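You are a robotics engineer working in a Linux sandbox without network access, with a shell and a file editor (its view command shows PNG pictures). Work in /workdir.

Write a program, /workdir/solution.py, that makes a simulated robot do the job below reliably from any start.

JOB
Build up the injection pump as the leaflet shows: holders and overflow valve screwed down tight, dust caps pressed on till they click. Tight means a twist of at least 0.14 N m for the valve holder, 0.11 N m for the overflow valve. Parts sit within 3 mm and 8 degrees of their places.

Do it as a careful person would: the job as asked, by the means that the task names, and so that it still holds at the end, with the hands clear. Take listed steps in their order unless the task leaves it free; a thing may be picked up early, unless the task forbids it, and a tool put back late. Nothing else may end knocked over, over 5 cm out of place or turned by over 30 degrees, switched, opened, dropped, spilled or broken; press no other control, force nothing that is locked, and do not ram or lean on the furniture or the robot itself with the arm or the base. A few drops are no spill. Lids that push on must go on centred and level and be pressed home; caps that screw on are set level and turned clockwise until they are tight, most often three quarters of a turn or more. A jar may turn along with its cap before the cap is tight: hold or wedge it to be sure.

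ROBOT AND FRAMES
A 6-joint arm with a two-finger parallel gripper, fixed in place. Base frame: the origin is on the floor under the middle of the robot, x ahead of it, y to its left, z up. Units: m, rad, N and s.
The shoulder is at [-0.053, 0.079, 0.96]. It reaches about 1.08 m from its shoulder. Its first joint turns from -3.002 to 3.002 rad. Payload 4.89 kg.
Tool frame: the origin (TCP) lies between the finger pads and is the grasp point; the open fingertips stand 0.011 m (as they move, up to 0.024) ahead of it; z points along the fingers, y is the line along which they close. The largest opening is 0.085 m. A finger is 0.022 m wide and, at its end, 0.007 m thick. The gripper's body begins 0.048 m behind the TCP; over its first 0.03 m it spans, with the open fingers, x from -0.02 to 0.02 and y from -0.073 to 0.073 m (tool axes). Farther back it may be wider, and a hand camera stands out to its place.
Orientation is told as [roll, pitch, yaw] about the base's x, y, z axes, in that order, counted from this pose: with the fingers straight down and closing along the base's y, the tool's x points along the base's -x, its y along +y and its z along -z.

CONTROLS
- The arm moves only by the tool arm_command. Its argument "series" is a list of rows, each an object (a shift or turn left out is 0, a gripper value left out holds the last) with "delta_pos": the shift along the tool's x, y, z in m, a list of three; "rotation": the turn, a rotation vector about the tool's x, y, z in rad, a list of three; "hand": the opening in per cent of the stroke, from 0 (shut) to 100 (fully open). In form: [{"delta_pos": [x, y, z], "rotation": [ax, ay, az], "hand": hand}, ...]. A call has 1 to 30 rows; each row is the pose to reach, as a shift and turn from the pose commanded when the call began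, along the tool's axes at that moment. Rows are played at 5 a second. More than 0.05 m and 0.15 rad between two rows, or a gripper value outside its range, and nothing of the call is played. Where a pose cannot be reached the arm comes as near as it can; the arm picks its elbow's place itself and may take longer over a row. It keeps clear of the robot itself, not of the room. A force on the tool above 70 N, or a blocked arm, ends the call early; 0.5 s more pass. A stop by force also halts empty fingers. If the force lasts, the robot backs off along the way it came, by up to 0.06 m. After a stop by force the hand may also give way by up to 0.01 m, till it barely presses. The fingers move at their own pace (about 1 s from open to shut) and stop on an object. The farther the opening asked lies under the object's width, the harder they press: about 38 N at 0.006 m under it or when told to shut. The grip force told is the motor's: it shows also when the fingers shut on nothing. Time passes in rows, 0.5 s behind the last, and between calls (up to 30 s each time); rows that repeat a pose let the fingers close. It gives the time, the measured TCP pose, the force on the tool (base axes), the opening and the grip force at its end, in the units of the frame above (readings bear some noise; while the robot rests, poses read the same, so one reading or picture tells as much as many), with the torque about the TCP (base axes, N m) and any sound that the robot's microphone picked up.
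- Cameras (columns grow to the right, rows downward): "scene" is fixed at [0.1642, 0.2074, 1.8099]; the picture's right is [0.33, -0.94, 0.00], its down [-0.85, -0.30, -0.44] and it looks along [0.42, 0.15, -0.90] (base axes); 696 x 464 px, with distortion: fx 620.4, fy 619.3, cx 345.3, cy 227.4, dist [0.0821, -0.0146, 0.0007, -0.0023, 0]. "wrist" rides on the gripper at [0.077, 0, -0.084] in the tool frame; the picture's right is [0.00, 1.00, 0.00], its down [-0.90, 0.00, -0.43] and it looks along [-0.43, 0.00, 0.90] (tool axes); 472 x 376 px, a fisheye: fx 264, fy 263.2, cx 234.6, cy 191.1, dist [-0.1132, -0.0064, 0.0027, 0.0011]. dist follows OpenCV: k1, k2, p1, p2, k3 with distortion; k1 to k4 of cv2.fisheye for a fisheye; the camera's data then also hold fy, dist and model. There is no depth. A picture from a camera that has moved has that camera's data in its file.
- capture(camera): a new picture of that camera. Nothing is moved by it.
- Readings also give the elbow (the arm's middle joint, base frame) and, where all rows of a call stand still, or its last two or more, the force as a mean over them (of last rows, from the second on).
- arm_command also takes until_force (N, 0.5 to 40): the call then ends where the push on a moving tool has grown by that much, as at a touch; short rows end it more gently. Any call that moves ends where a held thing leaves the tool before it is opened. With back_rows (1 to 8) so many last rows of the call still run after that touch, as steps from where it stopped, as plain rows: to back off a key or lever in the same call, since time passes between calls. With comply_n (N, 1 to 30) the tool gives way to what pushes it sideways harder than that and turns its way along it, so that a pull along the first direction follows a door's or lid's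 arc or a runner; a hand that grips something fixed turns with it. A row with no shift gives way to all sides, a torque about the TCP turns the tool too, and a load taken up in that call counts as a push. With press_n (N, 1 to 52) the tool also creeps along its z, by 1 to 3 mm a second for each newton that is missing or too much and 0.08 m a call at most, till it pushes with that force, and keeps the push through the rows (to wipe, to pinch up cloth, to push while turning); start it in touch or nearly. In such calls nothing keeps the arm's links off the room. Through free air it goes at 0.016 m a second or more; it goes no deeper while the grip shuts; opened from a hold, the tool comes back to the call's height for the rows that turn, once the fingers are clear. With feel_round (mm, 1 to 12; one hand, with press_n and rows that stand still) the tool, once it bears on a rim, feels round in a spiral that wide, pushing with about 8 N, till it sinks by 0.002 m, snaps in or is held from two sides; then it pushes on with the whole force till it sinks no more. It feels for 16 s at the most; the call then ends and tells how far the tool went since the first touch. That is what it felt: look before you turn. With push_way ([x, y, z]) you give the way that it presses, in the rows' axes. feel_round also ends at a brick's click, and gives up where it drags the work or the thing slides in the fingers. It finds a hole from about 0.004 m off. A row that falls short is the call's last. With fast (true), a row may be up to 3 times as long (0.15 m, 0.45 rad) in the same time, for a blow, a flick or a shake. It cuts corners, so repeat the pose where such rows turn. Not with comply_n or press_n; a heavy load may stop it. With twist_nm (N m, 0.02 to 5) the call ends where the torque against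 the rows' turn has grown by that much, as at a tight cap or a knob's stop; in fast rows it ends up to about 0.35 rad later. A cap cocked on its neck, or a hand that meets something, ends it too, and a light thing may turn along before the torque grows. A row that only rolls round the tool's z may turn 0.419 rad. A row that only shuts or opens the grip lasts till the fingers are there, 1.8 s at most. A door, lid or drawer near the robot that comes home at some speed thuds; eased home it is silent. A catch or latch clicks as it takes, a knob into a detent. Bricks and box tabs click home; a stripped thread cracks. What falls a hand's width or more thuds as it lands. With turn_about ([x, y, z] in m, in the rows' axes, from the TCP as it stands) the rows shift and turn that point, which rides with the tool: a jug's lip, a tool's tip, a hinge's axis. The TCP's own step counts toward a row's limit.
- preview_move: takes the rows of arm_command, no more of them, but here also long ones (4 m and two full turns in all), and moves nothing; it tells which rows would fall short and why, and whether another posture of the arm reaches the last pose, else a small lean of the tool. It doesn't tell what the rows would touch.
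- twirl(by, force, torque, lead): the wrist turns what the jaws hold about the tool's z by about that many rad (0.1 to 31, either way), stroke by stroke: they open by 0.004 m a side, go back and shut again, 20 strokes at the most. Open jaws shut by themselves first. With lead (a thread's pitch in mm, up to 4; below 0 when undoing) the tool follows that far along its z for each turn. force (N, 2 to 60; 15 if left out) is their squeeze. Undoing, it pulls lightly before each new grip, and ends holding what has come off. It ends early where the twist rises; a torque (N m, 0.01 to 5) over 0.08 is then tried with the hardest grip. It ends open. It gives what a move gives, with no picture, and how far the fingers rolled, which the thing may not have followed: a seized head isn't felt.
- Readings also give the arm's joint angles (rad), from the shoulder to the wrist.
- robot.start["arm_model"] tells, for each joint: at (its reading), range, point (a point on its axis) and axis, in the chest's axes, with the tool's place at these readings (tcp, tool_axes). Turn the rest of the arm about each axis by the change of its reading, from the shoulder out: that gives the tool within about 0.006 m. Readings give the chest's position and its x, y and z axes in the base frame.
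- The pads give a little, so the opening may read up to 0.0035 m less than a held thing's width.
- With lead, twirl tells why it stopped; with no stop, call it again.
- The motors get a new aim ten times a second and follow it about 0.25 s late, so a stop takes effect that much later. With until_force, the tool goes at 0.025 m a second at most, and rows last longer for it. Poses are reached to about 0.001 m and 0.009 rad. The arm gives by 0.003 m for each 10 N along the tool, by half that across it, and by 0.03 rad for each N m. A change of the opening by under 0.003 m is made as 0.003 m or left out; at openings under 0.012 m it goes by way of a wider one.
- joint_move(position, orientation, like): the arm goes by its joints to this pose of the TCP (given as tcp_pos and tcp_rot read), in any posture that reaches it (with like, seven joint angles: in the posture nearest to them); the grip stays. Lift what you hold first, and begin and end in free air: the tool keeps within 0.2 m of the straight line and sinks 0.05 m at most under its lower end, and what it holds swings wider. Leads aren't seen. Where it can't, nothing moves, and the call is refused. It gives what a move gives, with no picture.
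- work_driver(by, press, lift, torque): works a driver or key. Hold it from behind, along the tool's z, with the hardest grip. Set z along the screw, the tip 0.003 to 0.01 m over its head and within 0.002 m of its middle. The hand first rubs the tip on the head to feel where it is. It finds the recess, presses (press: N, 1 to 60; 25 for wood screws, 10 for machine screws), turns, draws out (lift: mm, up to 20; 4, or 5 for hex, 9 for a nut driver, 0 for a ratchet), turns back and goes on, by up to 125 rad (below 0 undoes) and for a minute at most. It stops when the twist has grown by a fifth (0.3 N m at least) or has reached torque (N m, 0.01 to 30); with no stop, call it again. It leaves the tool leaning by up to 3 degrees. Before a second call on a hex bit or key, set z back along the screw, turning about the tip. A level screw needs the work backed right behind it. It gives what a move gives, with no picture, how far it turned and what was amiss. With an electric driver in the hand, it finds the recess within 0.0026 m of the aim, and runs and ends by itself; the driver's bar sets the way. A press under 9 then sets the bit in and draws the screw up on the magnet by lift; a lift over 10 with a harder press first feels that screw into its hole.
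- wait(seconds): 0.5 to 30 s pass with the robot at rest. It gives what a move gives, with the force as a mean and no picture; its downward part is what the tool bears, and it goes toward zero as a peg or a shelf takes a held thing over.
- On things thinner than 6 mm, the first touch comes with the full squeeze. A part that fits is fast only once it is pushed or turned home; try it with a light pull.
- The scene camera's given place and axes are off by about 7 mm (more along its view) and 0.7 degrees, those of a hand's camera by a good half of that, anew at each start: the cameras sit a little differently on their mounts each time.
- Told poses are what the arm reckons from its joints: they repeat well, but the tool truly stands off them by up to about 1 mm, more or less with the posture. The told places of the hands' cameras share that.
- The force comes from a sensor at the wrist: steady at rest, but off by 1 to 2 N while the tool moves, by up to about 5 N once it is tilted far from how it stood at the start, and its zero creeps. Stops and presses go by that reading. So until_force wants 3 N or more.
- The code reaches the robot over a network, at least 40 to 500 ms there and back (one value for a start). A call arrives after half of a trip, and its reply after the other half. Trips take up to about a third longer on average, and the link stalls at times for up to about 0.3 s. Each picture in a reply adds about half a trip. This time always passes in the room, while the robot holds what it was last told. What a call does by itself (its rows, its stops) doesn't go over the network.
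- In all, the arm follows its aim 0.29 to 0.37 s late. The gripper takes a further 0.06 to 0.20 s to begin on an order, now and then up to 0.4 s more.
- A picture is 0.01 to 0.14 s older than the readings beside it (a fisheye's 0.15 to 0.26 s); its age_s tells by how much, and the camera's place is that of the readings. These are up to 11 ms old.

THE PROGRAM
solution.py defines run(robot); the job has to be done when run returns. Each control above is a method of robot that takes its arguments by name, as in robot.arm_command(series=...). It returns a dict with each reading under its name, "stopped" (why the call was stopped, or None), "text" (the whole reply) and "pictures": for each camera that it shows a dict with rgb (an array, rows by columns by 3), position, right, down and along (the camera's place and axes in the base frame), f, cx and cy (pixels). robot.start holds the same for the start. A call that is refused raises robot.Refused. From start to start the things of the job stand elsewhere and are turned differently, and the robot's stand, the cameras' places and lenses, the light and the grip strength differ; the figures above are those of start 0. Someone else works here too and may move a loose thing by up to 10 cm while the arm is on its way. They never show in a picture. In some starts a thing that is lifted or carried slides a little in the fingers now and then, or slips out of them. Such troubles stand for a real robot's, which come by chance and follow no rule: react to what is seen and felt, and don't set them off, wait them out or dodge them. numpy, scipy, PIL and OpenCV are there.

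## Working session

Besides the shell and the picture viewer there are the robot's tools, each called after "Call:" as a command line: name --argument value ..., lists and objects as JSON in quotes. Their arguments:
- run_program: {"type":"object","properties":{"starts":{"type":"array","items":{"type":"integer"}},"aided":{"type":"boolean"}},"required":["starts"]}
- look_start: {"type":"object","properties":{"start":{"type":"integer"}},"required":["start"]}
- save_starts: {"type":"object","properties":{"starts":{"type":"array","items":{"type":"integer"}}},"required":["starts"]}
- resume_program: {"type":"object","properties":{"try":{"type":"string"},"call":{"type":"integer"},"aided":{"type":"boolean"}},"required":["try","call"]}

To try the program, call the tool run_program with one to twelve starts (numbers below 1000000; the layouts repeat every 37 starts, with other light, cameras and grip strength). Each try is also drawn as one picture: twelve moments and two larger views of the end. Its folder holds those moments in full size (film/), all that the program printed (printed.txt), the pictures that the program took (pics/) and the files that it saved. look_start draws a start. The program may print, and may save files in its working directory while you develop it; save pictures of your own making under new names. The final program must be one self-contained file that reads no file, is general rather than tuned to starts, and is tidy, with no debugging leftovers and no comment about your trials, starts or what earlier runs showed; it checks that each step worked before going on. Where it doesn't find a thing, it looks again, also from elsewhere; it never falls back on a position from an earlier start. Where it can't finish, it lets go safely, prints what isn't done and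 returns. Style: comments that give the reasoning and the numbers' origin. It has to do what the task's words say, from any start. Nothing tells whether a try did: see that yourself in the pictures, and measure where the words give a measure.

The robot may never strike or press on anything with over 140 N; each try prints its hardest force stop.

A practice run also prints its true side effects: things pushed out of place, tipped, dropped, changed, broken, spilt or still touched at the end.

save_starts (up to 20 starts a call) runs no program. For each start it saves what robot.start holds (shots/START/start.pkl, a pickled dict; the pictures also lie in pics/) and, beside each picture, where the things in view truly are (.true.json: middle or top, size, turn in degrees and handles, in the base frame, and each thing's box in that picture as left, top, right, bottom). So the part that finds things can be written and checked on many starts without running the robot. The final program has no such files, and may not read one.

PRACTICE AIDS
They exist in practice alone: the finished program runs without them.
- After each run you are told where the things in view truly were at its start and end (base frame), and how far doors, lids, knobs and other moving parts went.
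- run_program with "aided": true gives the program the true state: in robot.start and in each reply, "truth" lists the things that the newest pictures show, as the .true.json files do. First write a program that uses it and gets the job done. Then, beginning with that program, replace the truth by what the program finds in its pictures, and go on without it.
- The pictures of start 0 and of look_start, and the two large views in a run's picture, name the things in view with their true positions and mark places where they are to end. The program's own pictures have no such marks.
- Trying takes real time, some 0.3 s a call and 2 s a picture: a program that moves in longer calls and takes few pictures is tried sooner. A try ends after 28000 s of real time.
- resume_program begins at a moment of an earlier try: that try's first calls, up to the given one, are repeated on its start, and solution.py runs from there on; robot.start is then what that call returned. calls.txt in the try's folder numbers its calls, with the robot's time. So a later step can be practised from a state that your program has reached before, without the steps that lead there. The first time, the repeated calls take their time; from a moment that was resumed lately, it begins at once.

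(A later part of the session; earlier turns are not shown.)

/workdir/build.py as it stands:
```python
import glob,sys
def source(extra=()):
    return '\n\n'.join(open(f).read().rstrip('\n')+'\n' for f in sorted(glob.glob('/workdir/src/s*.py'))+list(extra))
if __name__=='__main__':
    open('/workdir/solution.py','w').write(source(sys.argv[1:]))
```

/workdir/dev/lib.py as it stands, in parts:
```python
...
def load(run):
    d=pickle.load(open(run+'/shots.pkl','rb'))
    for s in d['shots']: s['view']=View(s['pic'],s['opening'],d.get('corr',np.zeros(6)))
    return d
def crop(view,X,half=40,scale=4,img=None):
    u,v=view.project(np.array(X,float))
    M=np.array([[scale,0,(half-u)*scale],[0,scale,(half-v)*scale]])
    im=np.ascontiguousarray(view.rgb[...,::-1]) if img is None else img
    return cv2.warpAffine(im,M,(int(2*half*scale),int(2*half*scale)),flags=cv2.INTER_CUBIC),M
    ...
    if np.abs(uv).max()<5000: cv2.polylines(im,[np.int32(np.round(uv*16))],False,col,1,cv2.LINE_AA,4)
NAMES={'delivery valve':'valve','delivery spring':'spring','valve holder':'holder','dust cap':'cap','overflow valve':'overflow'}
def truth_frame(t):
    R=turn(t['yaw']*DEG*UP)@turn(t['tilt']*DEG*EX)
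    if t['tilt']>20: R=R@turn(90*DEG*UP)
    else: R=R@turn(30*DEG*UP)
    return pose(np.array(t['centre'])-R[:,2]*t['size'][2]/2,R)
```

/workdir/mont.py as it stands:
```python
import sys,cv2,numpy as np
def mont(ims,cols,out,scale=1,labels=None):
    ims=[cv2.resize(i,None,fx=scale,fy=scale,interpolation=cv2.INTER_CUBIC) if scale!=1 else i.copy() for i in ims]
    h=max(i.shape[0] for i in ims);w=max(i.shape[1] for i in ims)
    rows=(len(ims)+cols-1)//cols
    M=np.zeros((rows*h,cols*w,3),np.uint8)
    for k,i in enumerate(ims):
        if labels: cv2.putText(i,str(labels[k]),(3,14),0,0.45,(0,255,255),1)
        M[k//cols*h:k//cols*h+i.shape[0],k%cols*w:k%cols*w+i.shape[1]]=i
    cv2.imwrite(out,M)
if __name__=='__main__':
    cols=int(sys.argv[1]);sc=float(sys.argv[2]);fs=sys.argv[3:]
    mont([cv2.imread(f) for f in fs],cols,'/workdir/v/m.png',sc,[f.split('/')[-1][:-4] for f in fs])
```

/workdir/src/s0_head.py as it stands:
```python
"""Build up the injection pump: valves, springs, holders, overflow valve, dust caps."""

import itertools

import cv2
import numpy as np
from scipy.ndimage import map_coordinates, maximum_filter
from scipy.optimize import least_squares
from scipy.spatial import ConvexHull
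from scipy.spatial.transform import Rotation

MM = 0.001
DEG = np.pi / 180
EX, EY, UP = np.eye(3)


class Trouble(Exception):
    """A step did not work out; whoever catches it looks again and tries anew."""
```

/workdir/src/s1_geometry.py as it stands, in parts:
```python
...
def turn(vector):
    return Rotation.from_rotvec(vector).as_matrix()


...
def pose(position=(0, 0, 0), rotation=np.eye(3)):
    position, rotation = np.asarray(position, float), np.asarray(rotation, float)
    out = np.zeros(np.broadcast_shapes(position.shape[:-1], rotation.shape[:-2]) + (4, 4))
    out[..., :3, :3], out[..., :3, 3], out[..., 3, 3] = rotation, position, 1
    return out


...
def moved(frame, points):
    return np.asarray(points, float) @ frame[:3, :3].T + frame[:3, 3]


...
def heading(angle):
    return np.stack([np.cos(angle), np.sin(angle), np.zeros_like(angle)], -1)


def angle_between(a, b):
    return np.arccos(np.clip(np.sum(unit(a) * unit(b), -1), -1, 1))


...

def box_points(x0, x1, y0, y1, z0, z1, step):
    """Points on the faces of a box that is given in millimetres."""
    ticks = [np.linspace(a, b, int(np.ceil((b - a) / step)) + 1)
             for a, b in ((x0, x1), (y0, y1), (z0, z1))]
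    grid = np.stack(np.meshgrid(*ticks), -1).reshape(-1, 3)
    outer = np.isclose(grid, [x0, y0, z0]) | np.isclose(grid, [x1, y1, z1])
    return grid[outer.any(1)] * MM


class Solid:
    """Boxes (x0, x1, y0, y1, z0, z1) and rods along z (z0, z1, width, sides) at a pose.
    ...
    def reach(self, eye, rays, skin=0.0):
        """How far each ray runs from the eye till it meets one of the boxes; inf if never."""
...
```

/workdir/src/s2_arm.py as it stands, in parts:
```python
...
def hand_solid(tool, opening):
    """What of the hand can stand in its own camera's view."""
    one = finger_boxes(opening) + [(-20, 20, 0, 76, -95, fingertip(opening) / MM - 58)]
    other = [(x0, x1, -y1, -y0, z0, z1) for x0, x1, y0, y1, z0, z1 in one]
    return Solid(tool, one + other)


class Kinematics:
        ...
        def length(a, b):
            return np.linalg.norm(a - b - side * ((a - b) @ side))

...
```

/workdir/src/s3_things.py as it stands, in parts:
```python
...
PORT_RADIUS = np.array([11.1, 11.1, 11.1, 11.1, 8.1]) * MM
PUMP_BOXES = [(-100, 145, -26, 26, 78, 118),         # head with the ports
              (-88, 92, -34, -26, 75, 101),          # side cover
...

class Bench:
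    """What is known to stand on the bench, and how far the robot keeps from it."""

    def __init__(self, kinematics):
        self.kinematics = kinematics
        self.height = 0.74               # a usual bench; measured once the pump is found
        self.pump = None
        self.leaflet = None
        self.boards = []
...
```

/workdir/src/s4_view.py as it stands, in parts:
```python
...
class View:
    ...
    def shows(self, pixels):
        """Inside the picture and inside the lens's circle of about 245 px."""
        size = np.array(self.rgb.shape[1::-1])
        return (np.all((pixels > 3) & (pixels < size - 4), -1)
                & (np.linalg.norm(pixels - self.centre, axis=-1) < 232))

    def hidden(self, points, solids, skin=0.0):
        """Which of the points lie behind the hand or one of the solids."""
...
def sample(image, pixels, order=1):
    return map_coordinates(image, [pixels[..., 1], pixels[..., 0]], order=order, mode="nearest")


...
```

View /workdir/v/m.png

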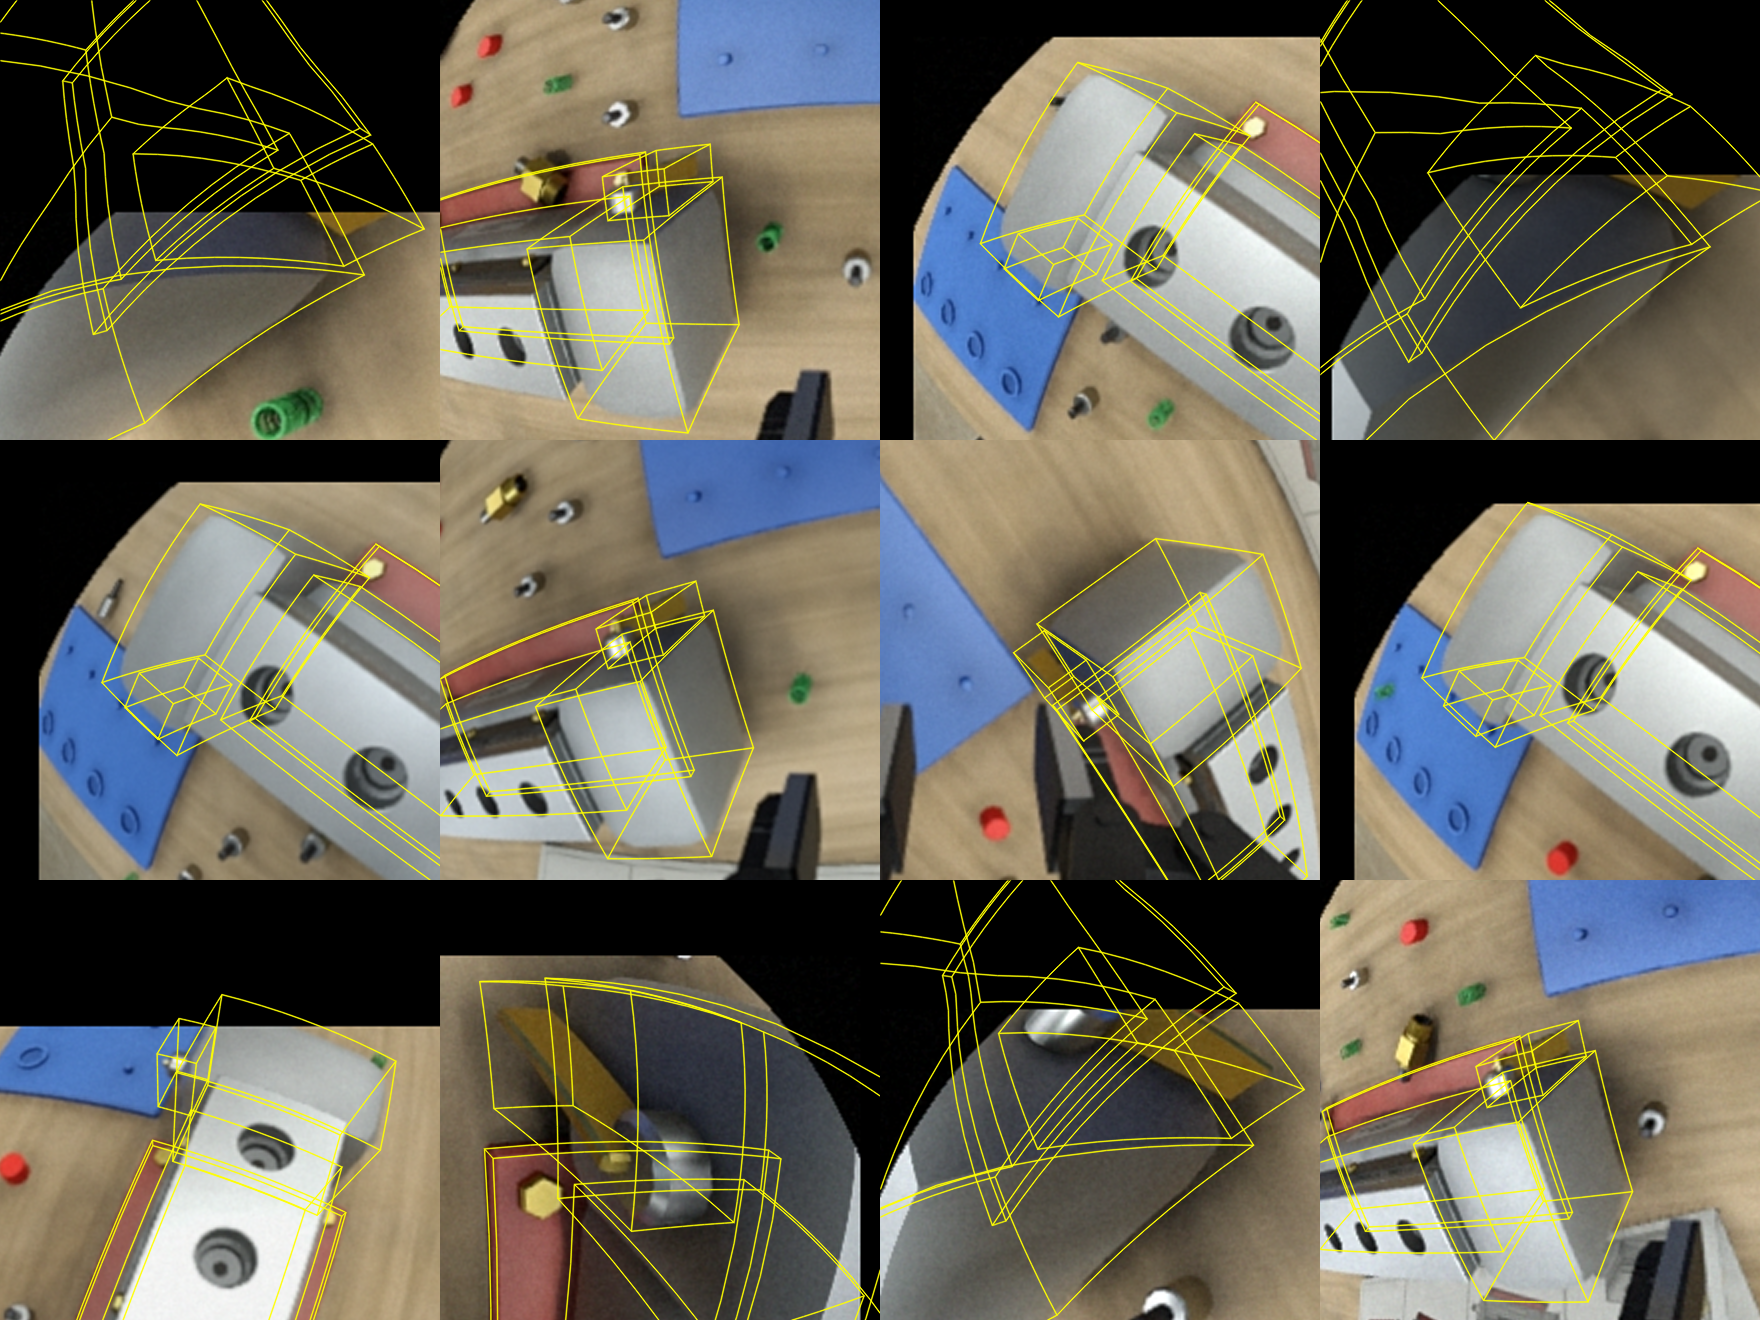

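```bash
cd /workdir && python3 - <<'E'
s=open('src/s3_things.py').read()
old=s[s.index('PUMP_BOXES = ['):s.index('class Bench:')]
new='''FOOT_PLATE = (-110, 137, -61, 61, 0, 8)
PUMP_BRASS = [(-160, -128, -64, -44, 22, 82),        # the governor's lever, and the four bolts
              *[(x - 7, x + 7, y - 7, y + 7, 8, 13) for x in (-102, 127) for y in (-49, 49)]]
PUMP_STEEL = [(-100, 145, -26, 26, 78, 118),         # head with the ports
              (-88, 92, -34, -26, 75, 101),          # side cover
              (-100, 141, -37, 37, 8, 78),           # cam housing
              (-162, -98, -44, 44, 12, 112),         # governor
              (141, 153, -42, 42, 24, 72),           # round flange, as a cross of two boxes
              (141, 153, -30, 30, 6, 90),
              (153, 197, -11, 11, 37, 59)]           # drive shaft
PUMP_BOXES = [FOOT_PLATE, *PUMP_BRASS, *PUMP_STEEL]

# The two blue boards: the plate, then its rings and pegs.
BOARDS = [[(-105, 105, -65, 65, 0, 10),
           *[(x - 11, x + 11, -46, -24, 10, 16) for x in (-75, -25, 25, 75)],
           *[(x - 3, x + 3, 32, 38, 10, 18) for x in (-75, -25, 25, 75)]],
          [(-130, 130, -65, 65, 0, 10),
           *[(x - 13, x + 13, 22, 48, 10, 16) for x in (-100, -50, 0, 50, 100)]]]

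# The parts from foot to top: (from, to, width, sides, surface). End faces have no length.
PROFILES = {
    "holder": [(0, 0, 15, 0, "black"), (0, 11, 20, 0, "brass"), (11, 29, 24, 6, "brass"),
               (29, 34, 19, 0, "brass"), (34, 46, 11, 0, "steel")],
    "cap": [(0, 17, 17, 0, "red")],
    "spring": [(0, 21, 10.5, 0, "green")],
    "overflow": [(0, 10, 13.5, 0, "black"), (10, 11.5, 19.5, 0, "mirror"),
                 (11.5, 33, 19, 6, "black"), (33, 38, 11, 0, "steel")],
    "valve": [(0, 0, 14.8, 0, "steel"), (0, 16, 14.8, 0, "mirror"), (16, 16, 14.8, 0, "steel"),
              (16, 30, 6.6, 0, "black")],
}


@functools.cache
def rims_of(kind):
    """Points on both rims of each section of a part, in the part's frame."""
    rims = []
    for z0, z1, width, sides, _ in PROFILES[kind]:
        ring = (heading((np.arange(18) // 3 + 0.5) * np.pi / 3) / 0.866 if sides
                else heading(np.arange(18) * np.pi / 9))
        rims.append([ring * width / 2 + z * UP for z in (z0, z1)])
    return np.reshape(rims, (-1, 36, 3)) * MM


class Part(Solid):
    """A loose part. Its frame lies in the middle of its foot, with z towards its top."""

    def __init__(self, kind, frame):
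        super().__init__(frame, rods=[section[:4] for section in PROFILES[kind]])
        self.kind, self.length = kind, PROFILES[kind][-1][1] * MM
        self.axis, self.middle = frame[:3, 2], moved(frame, self.length / 2 * UP)
        self.likeness = 0.0

    def points(self):
        return moved(self.frame, rims_of(self.kind).reshape(-1, 3))


'''
s=s.replace(old,new)
open('src/s3_things.py','w').write(s)
s=open('src/s0_head.py').read().replace('import itertools','import functools\nimport itertools')
open('src/s0_head.py','w').write(s)
s=open('src/s1_geometry.py').read()
s=s.replace('''def box_points(''','''def climb(score, start, steps, halvings=4):
    """Go uphill from start, one number at a time, in ever shorter steps."""
    best = np.array(start, float)
    top = score(best)
    for size in 0.5 ** np.arange(halvings + 1):
        for _ in range(12):
            before = top
            for step in np.diag(steps)[np.flatnonzero(steps)] * size:
                for trial in (best + step, best - step):
                    value = score(trial)
                    if value > top:
                        best, top = trial, value
                        break
            if top == before:
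                break
    return best, top


def box_points(''')
open('src/s1_geometry.py','w').write(s)
E
cat > src/s6_parts.py <<'E'
# ---------------------------------------------------------------------------------------------
# Finding the loose things. Every pixel is given shares of a few shades; a part is found where
# the drawing of its model covers the shades that its surfaces have.
# ---------------------------------------------------------------------------------------------

# Mean and spread of log brightness, log red/green and log blue/green. They count from the
# bench's wood in the same picture, which takes out the exposure and the colour cast.
SHADES = {"wood":   (-0.2, 0.5, 0.02, 0.07, -0.02, 0.11),
          "shadow": (-1.3, 0.6, 0.12, 0.11, -0.18, 0.2),
          "blue":   (-0.7, 0.8, -1.0, 0.25, 1.5, 0.35),
          "pink":   (-0.9, 0.8, 1.1, 0.4, 0.3, 0.15),
          "red":    (-1.6, 0.9, 2.6, 0.5, 0.25, 0.3),
          "green":  (-1.4, 0.9, -1.7, 0.55, -0.6, 0.5),
          "yellow": (-1.1, 1.0, 0.25, 0.25, -1.5, 0.45),
          "glint":  (1.05, 0.3, -0.2, 0.13, -0.3, 0.45),
          "grey":   (-0.3, 1.1, -0.28, 0.09, 0.52, 0.14),
          "dark":   (-3.0, 0.7, -0.2, 0.2, 0.45, 0.35)}
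# How much each shade speaks for or against a surface. Polished steel mirrors what it stands on,
# and the bench shows through a spring.
#                       wood shadow blue  pink  red   green yellow glint grey  dark
SURFACES = {"red":    (-1.0, -1.0, -1.0, 1.0, 1.0, -1.0, -1.0, -1.0, -0.5, 0.3),
            "green":  (-0.5, -0.5, -0.5, -0.5, -0.5, 1.0, -0.5, -0.5, -0.5, 0.0),
            "brass":  (-1.0, -0.3, -1.0, -0.5, -1.0, -1.0, 1.0, 1.0, 0.1, 0.1),
            "steel":  (-1.0, -0.3, -0.7, -0.7, -1.0, -1.0, -0.3, 0.8, 1.0, 0.6),
            "black":  (-1.0, -0.3, -1.0, -0.7, -1.0, -1.0, -0.5, 0.3, 0.7, 1.0),
            "mirror": (-0.4, 0.4, -0.2, -0.2, -0.5, -0.5, -0.2, 0.5, 0.6, 0.5)}
MARKS = {"holder": "brass", "cap": "red", "spring": "green", "overflow": "black", "valve": "steel"}


def tones_of(view):
    red, green, blue = np.moveaxis(np.log(view.light + 0.004), -1, 0)
    return np.stack([(red + green + blue) / 3, red - green, blue - green], -1)


def wood_colour(views, pump):
    """The colour of the bench in front of the pump, most of which is bare."""
    strip = moved(pump.frame, box_points(-150, 150, -170, -80, 0, 0, 6))
    found = []
    for view in views:
        pixels = view.project(strip)
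        u, v = pixels[view.shows(pixels) & ~view.hidden(strip, [pump])].astype(int).T
        found.append(tones_of(view)[v, u, 1:])
    return np.median(np.vstack(found), 0)


def disc(radius):
    return cv2.getStructuringElement(cv2.MORPH_ELLIPSE, (2 * int(radius) + 1,) * 2)


class Evidence:
    """What each pixel of a view says: maps of a few shades, and the votes for each surface."""

    def __init__(self, view, bench):
        self.view = view
        tones = tones_of(view)
        tones -= np.median(tones[np.abs(tones[..., 1:] - bench.wood).max(-1) < 0.12], 0)
        self.brightness = tones[..., 0] + (2 * tones[..., 1] - tones[..., 2]) / 3     # in red
        table = np.array(list(SHADES.values()), np.float32)
        apart = np.square((tones[..., None, :] - table[:, ::2]) / table[:, 1::2]).sum(-1)
        shares = (1 + apart / 8) ** -5.5 / table[:, 1::2].prod(1)      # bells with wide skirts
        shares /= shares.sum(-1, keepdims=True) + 0.02
        shade = dict(zip(SHADES, np.moveaxis(shares, -1, 0)))
        self.blue, self.wood = shade["blue"].copy(), shade["wood"] + shade["shadow"]

        pixels = np.stack(np.meshgrid(*map(np.arange, view.rgb.shape[1::-1])), -1)
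        rays = view.rays(pixels)

        def covers(solid):
            return np.isfinite(solid.reach(view.eye, rays, skin=1.5 * MM))

        plate, brass, steel = (covers(Solid(bench.pump.frame, boxes))
                               for boxes in ([FOOT_PLATE], PUMP_BRASS, PUMP_STEEL))
        seen = view.shows(pixels) & ~covers(hand_solid(view.tool, view.opening))
        self.clear = seen & ~steel & ~brass
        # Grey that is wider than any part is the floor or the leaflet.
        span = 16 * MM * view.focal[0] / (view.eye[2] - bench.height)
        grey = cv2.GaussianBlur(shade["grey"] + shade["dark"] + shade["glint"], (0, 0), 1.5) > 0.3
        wide = cv2.morphologyEx(np.uint8(grey & self.clear), cv2.MORPH_OPEN, disc(span))
        self.known = self.clear & (cv2.dilate(wide, disc(2)) == 0)

        self.votes = shares @ np.array(list(SURFACES.values()), np.float32).T
        self.votes *= self.known[..., None]
        # In front of the pump only strong colours tell, and none that the pump has there.
        self.votes[..., 0] -= 1.3 * shade["pink"] * (plate & self.known)
        for index, name in enumerate(("red", "green", "yellow")):
            self.votes[..., index] += shade[name] * (seen & steel & ~brass)

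    def spend(self, part):
        """Pixels that belong to one part can speak for no other."""
        mask = np.zeros(self.known.shape, np.uint8)
        for rim in self.view.project(moved(part.frame, rims_of(part.kind))):
            cv2.fillConvexPoly(mask, cv2.convexHull(np.int32(rim * 16)), 1, shift=4)
        inside = cv2.dilate(mask, disc(1)) > 0
        self.votes[inside] = np.minimum(self.votes[inside], 0)

    def at(self, image, points):
        pixels = self.view.project(points).astype(np.float32).reshape(-1, points.shape[-2], 2)
        values = cv2.remap(image.astype(np.float32, copy=False), pixels, None, cv2.INTER_LINEAR)
        return values.reshape(points.shape[:-1] + image.shape[2:])

    def worth(self, points):
        """Near and steep views count most."""
        way = self.view.eye - points
        return self.at(self.clear, points) * (0.2 * way[..., 2] / np.sum(way ** 2, -1)) ** 2


def blend(evidence, images, points):
    """The views' images at these points, averaged; and how well the points were seen."""
    weights = [one.worth(points) ** 2 for one in evidence]
    total = sum(weight * one.at(image, points)
                for weight, one, image in zip(weights, evidence, images))
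    return total / (sum(weights) + 1e-9), np.max(weights, 0) ** 0.5


class Patch:
    """The votes of one view round a place, on a grid of the given cell size."""

    def __init__(self, evidence, place, radius, cell):
        self.view, self.size = evidence.view, 2 * int(radius / cell) + 1
        self.zoom = np.linalg.norm(place - self.view.eye) / self.view.focal[0] / cell
        self.shift = self.size // 2 - self.zoom * self.view.project(place)
        warp = np.c_[np.eye(2) * self.zoom, self.shift]
        layers = [*np.moveaxis(evidence.votes, -1, 0), np.float32(evidence.known)]
        *votes, self.known = (cv2.warpAffine(layer, warp, (self.size,) * 2) for layer in layers)
        self.votes = np.array([np.zeros_like(self.known), *votes])
        self.cells = np.arange(self.size ** 2)

    def project(self, points):
        return self.view.project(points) * self.zoom + self.shift

    def draw(self, kind, frame):
        """The part's surfaces by number, the far sections painted first."""
        rims = np.int32(self.project(moved(frame, rims_of(kind))) * 16)
        eye = (self.view.eye - frame[:3, 3]) @ frame[:3, 2] / MM
        drawing = np.zeros((self.size,) * 2, np.uint8)
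        for rim, section in sorted(zip(rims, PROFILES[kind]),
                                   key=lambda pair: -abs((pair[1][0] + pair[1][1]) / 2 - eye)):
            cv2.fillConvexPoly(drawing, cv2.convexHull(rim), list(SURFACES).index(section[4]) + 1,
                               shift=4)
        return drawing

    def score(self, kind, frame):
        drawing = self.draw(kind, frame).ravel()
        covered = np.flatnonzero(drawing)
        return self.votes.reshape(len(self.votes), -1)[drawing[covered], covered].sum()

    def scores(self, part, shifts):
        """The scores of the part at many small shifts at once."""
        drawing = self.draw(part.kind, part.frame)
        table = sum(cv2.filter2D(self.votes[number], -1, np.float32(drawing == number),
                                 borderType=cv2.BORDER_CONSTANT)
                    for number in np.unique(drawing)[1:])
        return sample(table, self.project(part.middle + shifts) - self.project(part.middle)
                      + self.size // 2)


def resting(kind, place, axes):
    """The frame of a part whose middle is over the place and whose lowest point is level with it."""
    half = PROFILES[kind][-1][1] * MM / 2
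    lowest = (rims_of(kind) @ axes[2]).min()
    return pose([*(place[:2] - half * axes[:2, 2]), place[2] - lowest], axes)


def natural_turns(kind):
    """How a part can rest on a level top: on its foot, on its head or on its side."""
    hexagon, even = any(section[3] for section in PROFILES[kind]), len(PROFILES[kind]) == 1
    spins = turn(np.arange(0, 60, 15 if hexagon else 60)[:, None] * DEG * UP)
    lying = turn(np.arange(0, 180 if even else 360, 18)[:, None] * DEG * UP) @ turn(90 * DEG * EY)
    return [*spins, *lying, *(spins @ turn(np.pi * EX) if hexagon else [])]


def fit_part(kind, evidence, seed, levels):
    """The pose near the seed in which the part agrees best with the views."""
    half = PROFILES[kind][-1][1] * MM / 2
    patches = [Patch(one, seed, half + 24 * MM, 1.1 * MM) for one in evidence]
    ticks = np.arange(-15, 15.1, 1.5) * MM
    places = np.stack(np.meshgrid(seed[0] + ticks, seed[1] + ticks, levels), -1).reshape(-1, 3)
    guesses = []
    for axes in natural_turns(kind):
        part = Part(kind, pose(seed - half * axes[:, 2], axes))
        shifts = places + (Part(kind, resting(kind, np.zeros(3), axes)).middle - seed)
        scores = sum(patch.scores(part, shifts) for patch in patches)
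        guesses.append((scores.max(), places[scores.argmax()], axes))
    guesses.sort(key=lambda guess: -guess[0])
    # Try the best guess, and the best one that points quite another way.
    other = [guess for guess in guesses if guess[2][:, 2] @ guesses[0][2][:, 2] < 0.5]
    close = min(np.linalg.norm(one.view.eye - seed) for one in evidence)
    fits = [polish(kind, evidence, place, axes, close / 500)
            for score, place, axes in [guesses[0], *other[:1]] if score > 0.75 * guesses[0][0] > 0]
    return max(fits, key=lambda fit: fit[0])[1] if fits else None


def polish(kind, evidence, place, axes, cell):
    """Refine a resting pose. The part leaves its natural turn only for a clear gain."""
    first = Part(kind, resting(kind, place, axes))
    patches = [Patch(one, first.middle, first.length / 2 + 14 * MM, cell) for one in evidence]
    area = sum(np.count_nonzero(patch.draw(kind, first.frame)) for patch in patches)

    def frame_at(x):
        return resting(kind, place + x[:3], turn(x[5] * UP) @ axes @ turn([*x[3:5], x[6]]))

    def score(x):
        # Heights are known to a millimetre or two.
        frame = frame_at(x)
        return sum(patch.score(kind, frame) for patch in patches) / area - (x[2] / (14 * MM)) ** 2

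    spin = 0.1 if len(natural_turns(kind)) > 21 or abs(axes[2, 2]) < 0.5 else 0
    roll = 0.15 if any(section[3] for section in PROFILES[kind]) else 0
    x, best = climb(score, np.zeros(7), [MM, MM, MM, 0, 0, spin, 0], 3)
    free, better = climb(score, x, [MM, MM, MM, 0.12, 0.12, 0, roll], 3)
    if better > best + 0.03:
        x, best = free, better
    part = Part(kind, frame_at(x))
    known = sum(patch.known[patch.draw(kind, part.frame) > 0].sum() for patch in patches)
    part.likeness = best * area / max(known, 0.5 * area)
    return best, part
E
cat > dev/t9.py <<'E'
exec(open('/workdir/dev/lib.py').read())
def prep(r):
    d=load(r); b=Bench(None); b.pump=Solid(d['pump'],PUMP_BOXES); b.height=d['pump'][2,3]
    b.wood=wood_colour([s['view'] for s in d['shots'] if s['tag'] in('pump','survey')][-16:],b.pump); return d,b
def overlay(view,part,half=45,scale=2.2):
    im,M=crop(view,part.middle,half,scale)
    for rim in view.project(moved(part.frame,rims_of(part.kind))):
        uv=rim@M[:,:2].T+M[:,2]; cv2.polylines(im,[cv2.convexHull(np.int32(uv*16))],True,(255,0,255),1,cv2.LINE_AA,4)
    return im
if __name__=='__main__':
  res=[]
  for r in sorted(glob.glob('runs/00[67]_start*'))[int(sys.argv[1])::2]:
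    d,b=prep(r); C=[s for s in d['shots'] if s['tag'][0]=='part']
    for key,g in itertools.groupby(C,lambda s:id(s['tag'][1])):
        g=list(g); t=g[0]['tag'][1]; k=NAMES[t['name']]
        if not all(any(x['centre']==t['centre'] for x in s['truth']) for s in g): continue
        ev=[Evidence(s['view'],b) for s in g]; t0=time.time()
        seed=np.array([*t['centre'][:2],b.height+0.012])+np.r_[np.random.uniform(-4,4,2)*MM,0]
        p=fit_part(k,ev,seed,b.height+np.array([0,0.01])); F=truth_frame(t)
        a=angle_between(p.axis,F[:3,2])/DEG
        if k in('cap','spring'): a=min(a,180-a)
        res.append(dict(r=r[9:],k=k,tilt=t['tilt'],e=(p.middle-t['centre'])*1000,a=a,q=p.likeness,t=time.time()-t0,ims=[overlay(s['view'],p) for s in g],ftilt=angle_between(p.axis,UP)/DEG))
  pickle.dump(res,open('/tmp/res%s.pkl'%sys.argv[1],'wb'))
E
cat > dev/t9b.py <<'E'
exec(open('/workdir/dev/lib.py').read())
res=pickle.load(open('/tmp/res0.pkl','rb'))+pickle.load(open('/tmp/res1.pkl','rb'))
for k in PROFILES:
    for ly in (0,1):
        R=[x for x in res if x['k']==k and (x['tilt']>20)==ly]
        if R:
            e=np.array([x['e'] for x in R]); print(k,ly,len(R),'mean',e.mean(0).round(2),'sd',e.std(0).round(2),'max',np.abs(e).max(0).round(1),'ang',np.percentile([x['a'] for x in R],[50,90,100]).round(1),'q',np.percentile([x['q'] for x in R],[0,10,50]).round(2),'t %.2f'%np.mean([x['t'] for x in R]))
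W=sorted(res,key=lambda x:-(np.linalg.norm(x['e'])+x['a']/4))[:16]
mont([i for x in W for i in x['ims']],8,'v/m.png',labels=[l for x in W for l in (x['r']+' %s/%d'%(x['tilt'],x['ftilt']),'%s'%x['e'].round(1))])
E
export OMP_NUM_THREADS=1 OPENBLAS_NUM_THREADS=1; time (python3 dev/t9.py 0 & python3 dev/t9.py 1; wait); python3 dev/t9b.py
```

```text
holder 1 56 mean [ 0.21  0.04 -0.54] sd [0.51 0.5  0.57] max [1.7 1.2 2.1] ang [  0.7   2.  179.7] q [0.43 0.57 0.72] t 0.23
cap 0 48 mean [ 0.26  0.17 -0.31] sd [0.51 0.45 0.49] max [1.4 1.2 1.4] ang [0. 0. 0.] q [0.78 0.91 0.97] t 0.07
cap 1 6 mean [0.02 0.11 1.43] sd [0.53 0.44 0.56] max [0.8 1.  2.3] ang [ 1.6 74.4 75.3] q [0.89 0.89 0.92] t 0.08
spring 0 55 mean [0.17 0.21 0.85] sd [0.47 0.46 0.46] max [1.4 1.4 1.8] ang [0. 0. 0.] q [0.65 0.74 0.83] t 0.05
spring 1 1 mean [ 0.87 -0.09  1.13] sd [0. 0. 0.] max [0.9 0.1 1.1] ang [0.3 0.3 0.3] q [0.88 0.88 0.88] t 0.10
overflow 1 3 mean [-0.06 -0.07  0.31] sd [0.46 0.36 0.66] max [0.6 0.4 1.2] ang [0.5 7.3 9. ] q [0.54 0.55 0.6 ] t 0.27
valve 0 51 mean [ 0.14  0.19 -0.68] sd [0.48 0.51 0.39] max [1.4 1.9 1.4] ang [0. 0. 0.] q [0.54 0.59 0.66] t 0.12
valve 1 5 mean [-4.01 -0.09  6.63] sd [2.57 4.35 3.08] max [6.3 6.5 8.9] ang [ 90.  101.3 108. ] q [0.42 0.43 0.45] t 0.16
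real	0m42.439s
user	1m22.797s
sys	0m0.866s
```

View /workdir/v/m.png

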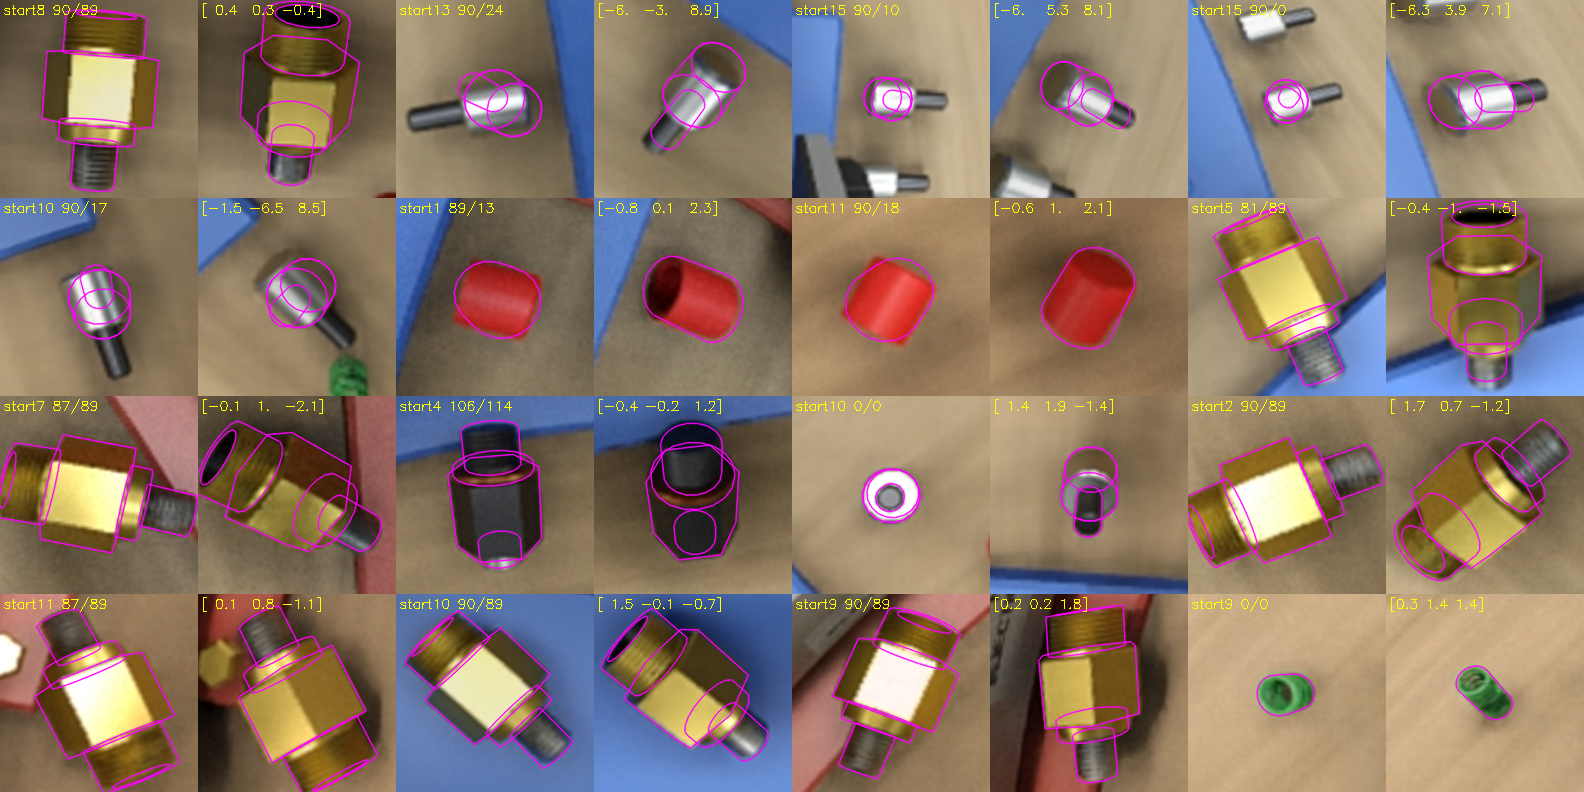

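```bash
cd /workdir && python3 - <<'E'
s=open('src/s6_parts.py').read()
s=s.replace("    return best, part\n","    return best * area, part\n")
s=s.replace('''"mirror": (-0.4, 0.4, -0.2, -0.2, -0.5, -0.5, -0.2, 0.5, 0.6, 0.5)''','''"mirror": (-0.2, 0.4, -0.2, -0.2, -0.5, -0.5, -0.2, 0.8, 0.9, 0.6)''')
open('src/s6_parts.py','w').write(s)
s=open('src/s3_things.py').read()
s=s.replace('''"valve": [(0, 0, 14.8, 0, "steel"), (0, 16, 14.8, 0, "mirror"), (16, 16, 14.8, 0, "steel"),
              (16, 30, 6.6, 0, "black")],''','''"valve": [(0, 16, 14.8, 0, "mirror"), (16, 16, 14.8, 0, "steel"), (16, 30, 6.6, 0, "black")],''')
open('src/s3_things.py','w').write(s)
s=open('dev/t9.py').read()
s=s.replace("if k in('cap','spring'): a=min(a,180-a)","if k in('cap','spring','holder'): a=min(a,180-a)")
s=s.replace("if not all(any(x['centre']==t['centre'] for x in s['truth']) for s in g): continue","if k!='overflow' and not all(any(x['centre']==t['centre'] for x in s['truth']) for s in g): continue")
open('dev/t9.py','w').write(s)
E
export OMP_NUM_THREADS=1 OPENBLAS_NUM_THREADS=1; time (python3 dev/t9.py 0 & python3 dev/t9.py 1; wait); python3 dev/t9b.py
```

```text
holder 1 56 mean [ 0.19  0.04 -0.54] sd [0.49 0.5  0.57] max [1.7 1.2 2.1] ang [0.6 1.7 9. ] q [0.43 0.57 0.73] t 0.22
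cap 0 48 mean [ 0.28  0.15 -0.34] sd [0.53 0.46 0.47] max [1.4 1.2 1.5] ang [0. 0. 0.] q [0.78 0.91 0.97] t 0.07
cap 1 6 mean [ 0.2  -0.1   0.96] sd [0.29 0.29 0.17] max [0.8 0.6 1.2] ang [1.1 1.8 2.4] q [0.89 0.91 0.97] t 0.08
spring 0 55 mean [0.18 0.22 0.79] sd [0.51 0.44 0.47] max [1.4 1.2 2. ] ang [0. 0. 0.] q [0.65 0.73 0.83] t 0.05
spring 1 1 mean [ 0.85 -0.29  1.38] sd [0. 0. 0.] max [0.9 0.3 1.4] ang [0.3 0.3 0.3] q [0.87 0.87 0.87] t 0.09
overflow 1 4 mean [-0.57  0.13  1.17] sd [1.01 0.43 1.57] max [2.2 0.7 3.7] ang [ 4.7 41.3 55.5] q [0.42 0.46 0.57] t 0.27
valve 0 51 mean [ 0.07  0.02 -0.62] sd [0.85 0.92 1.48] max [5.  4.3 7.7] ang [  0.    0.  131.2] q [0.48 0.56 0.67] t 0.12
valve 1 5 mean [-0.35  0.47  0.27] sd [0.26 0.4  0.46] max [0.8 1.2 1. ] ang [178.2 179.7 179.7] q [0.54 0.55 0.63] t 0.12
real	0m41.845s
user	1m22.222s
sys	0m0.797s
```

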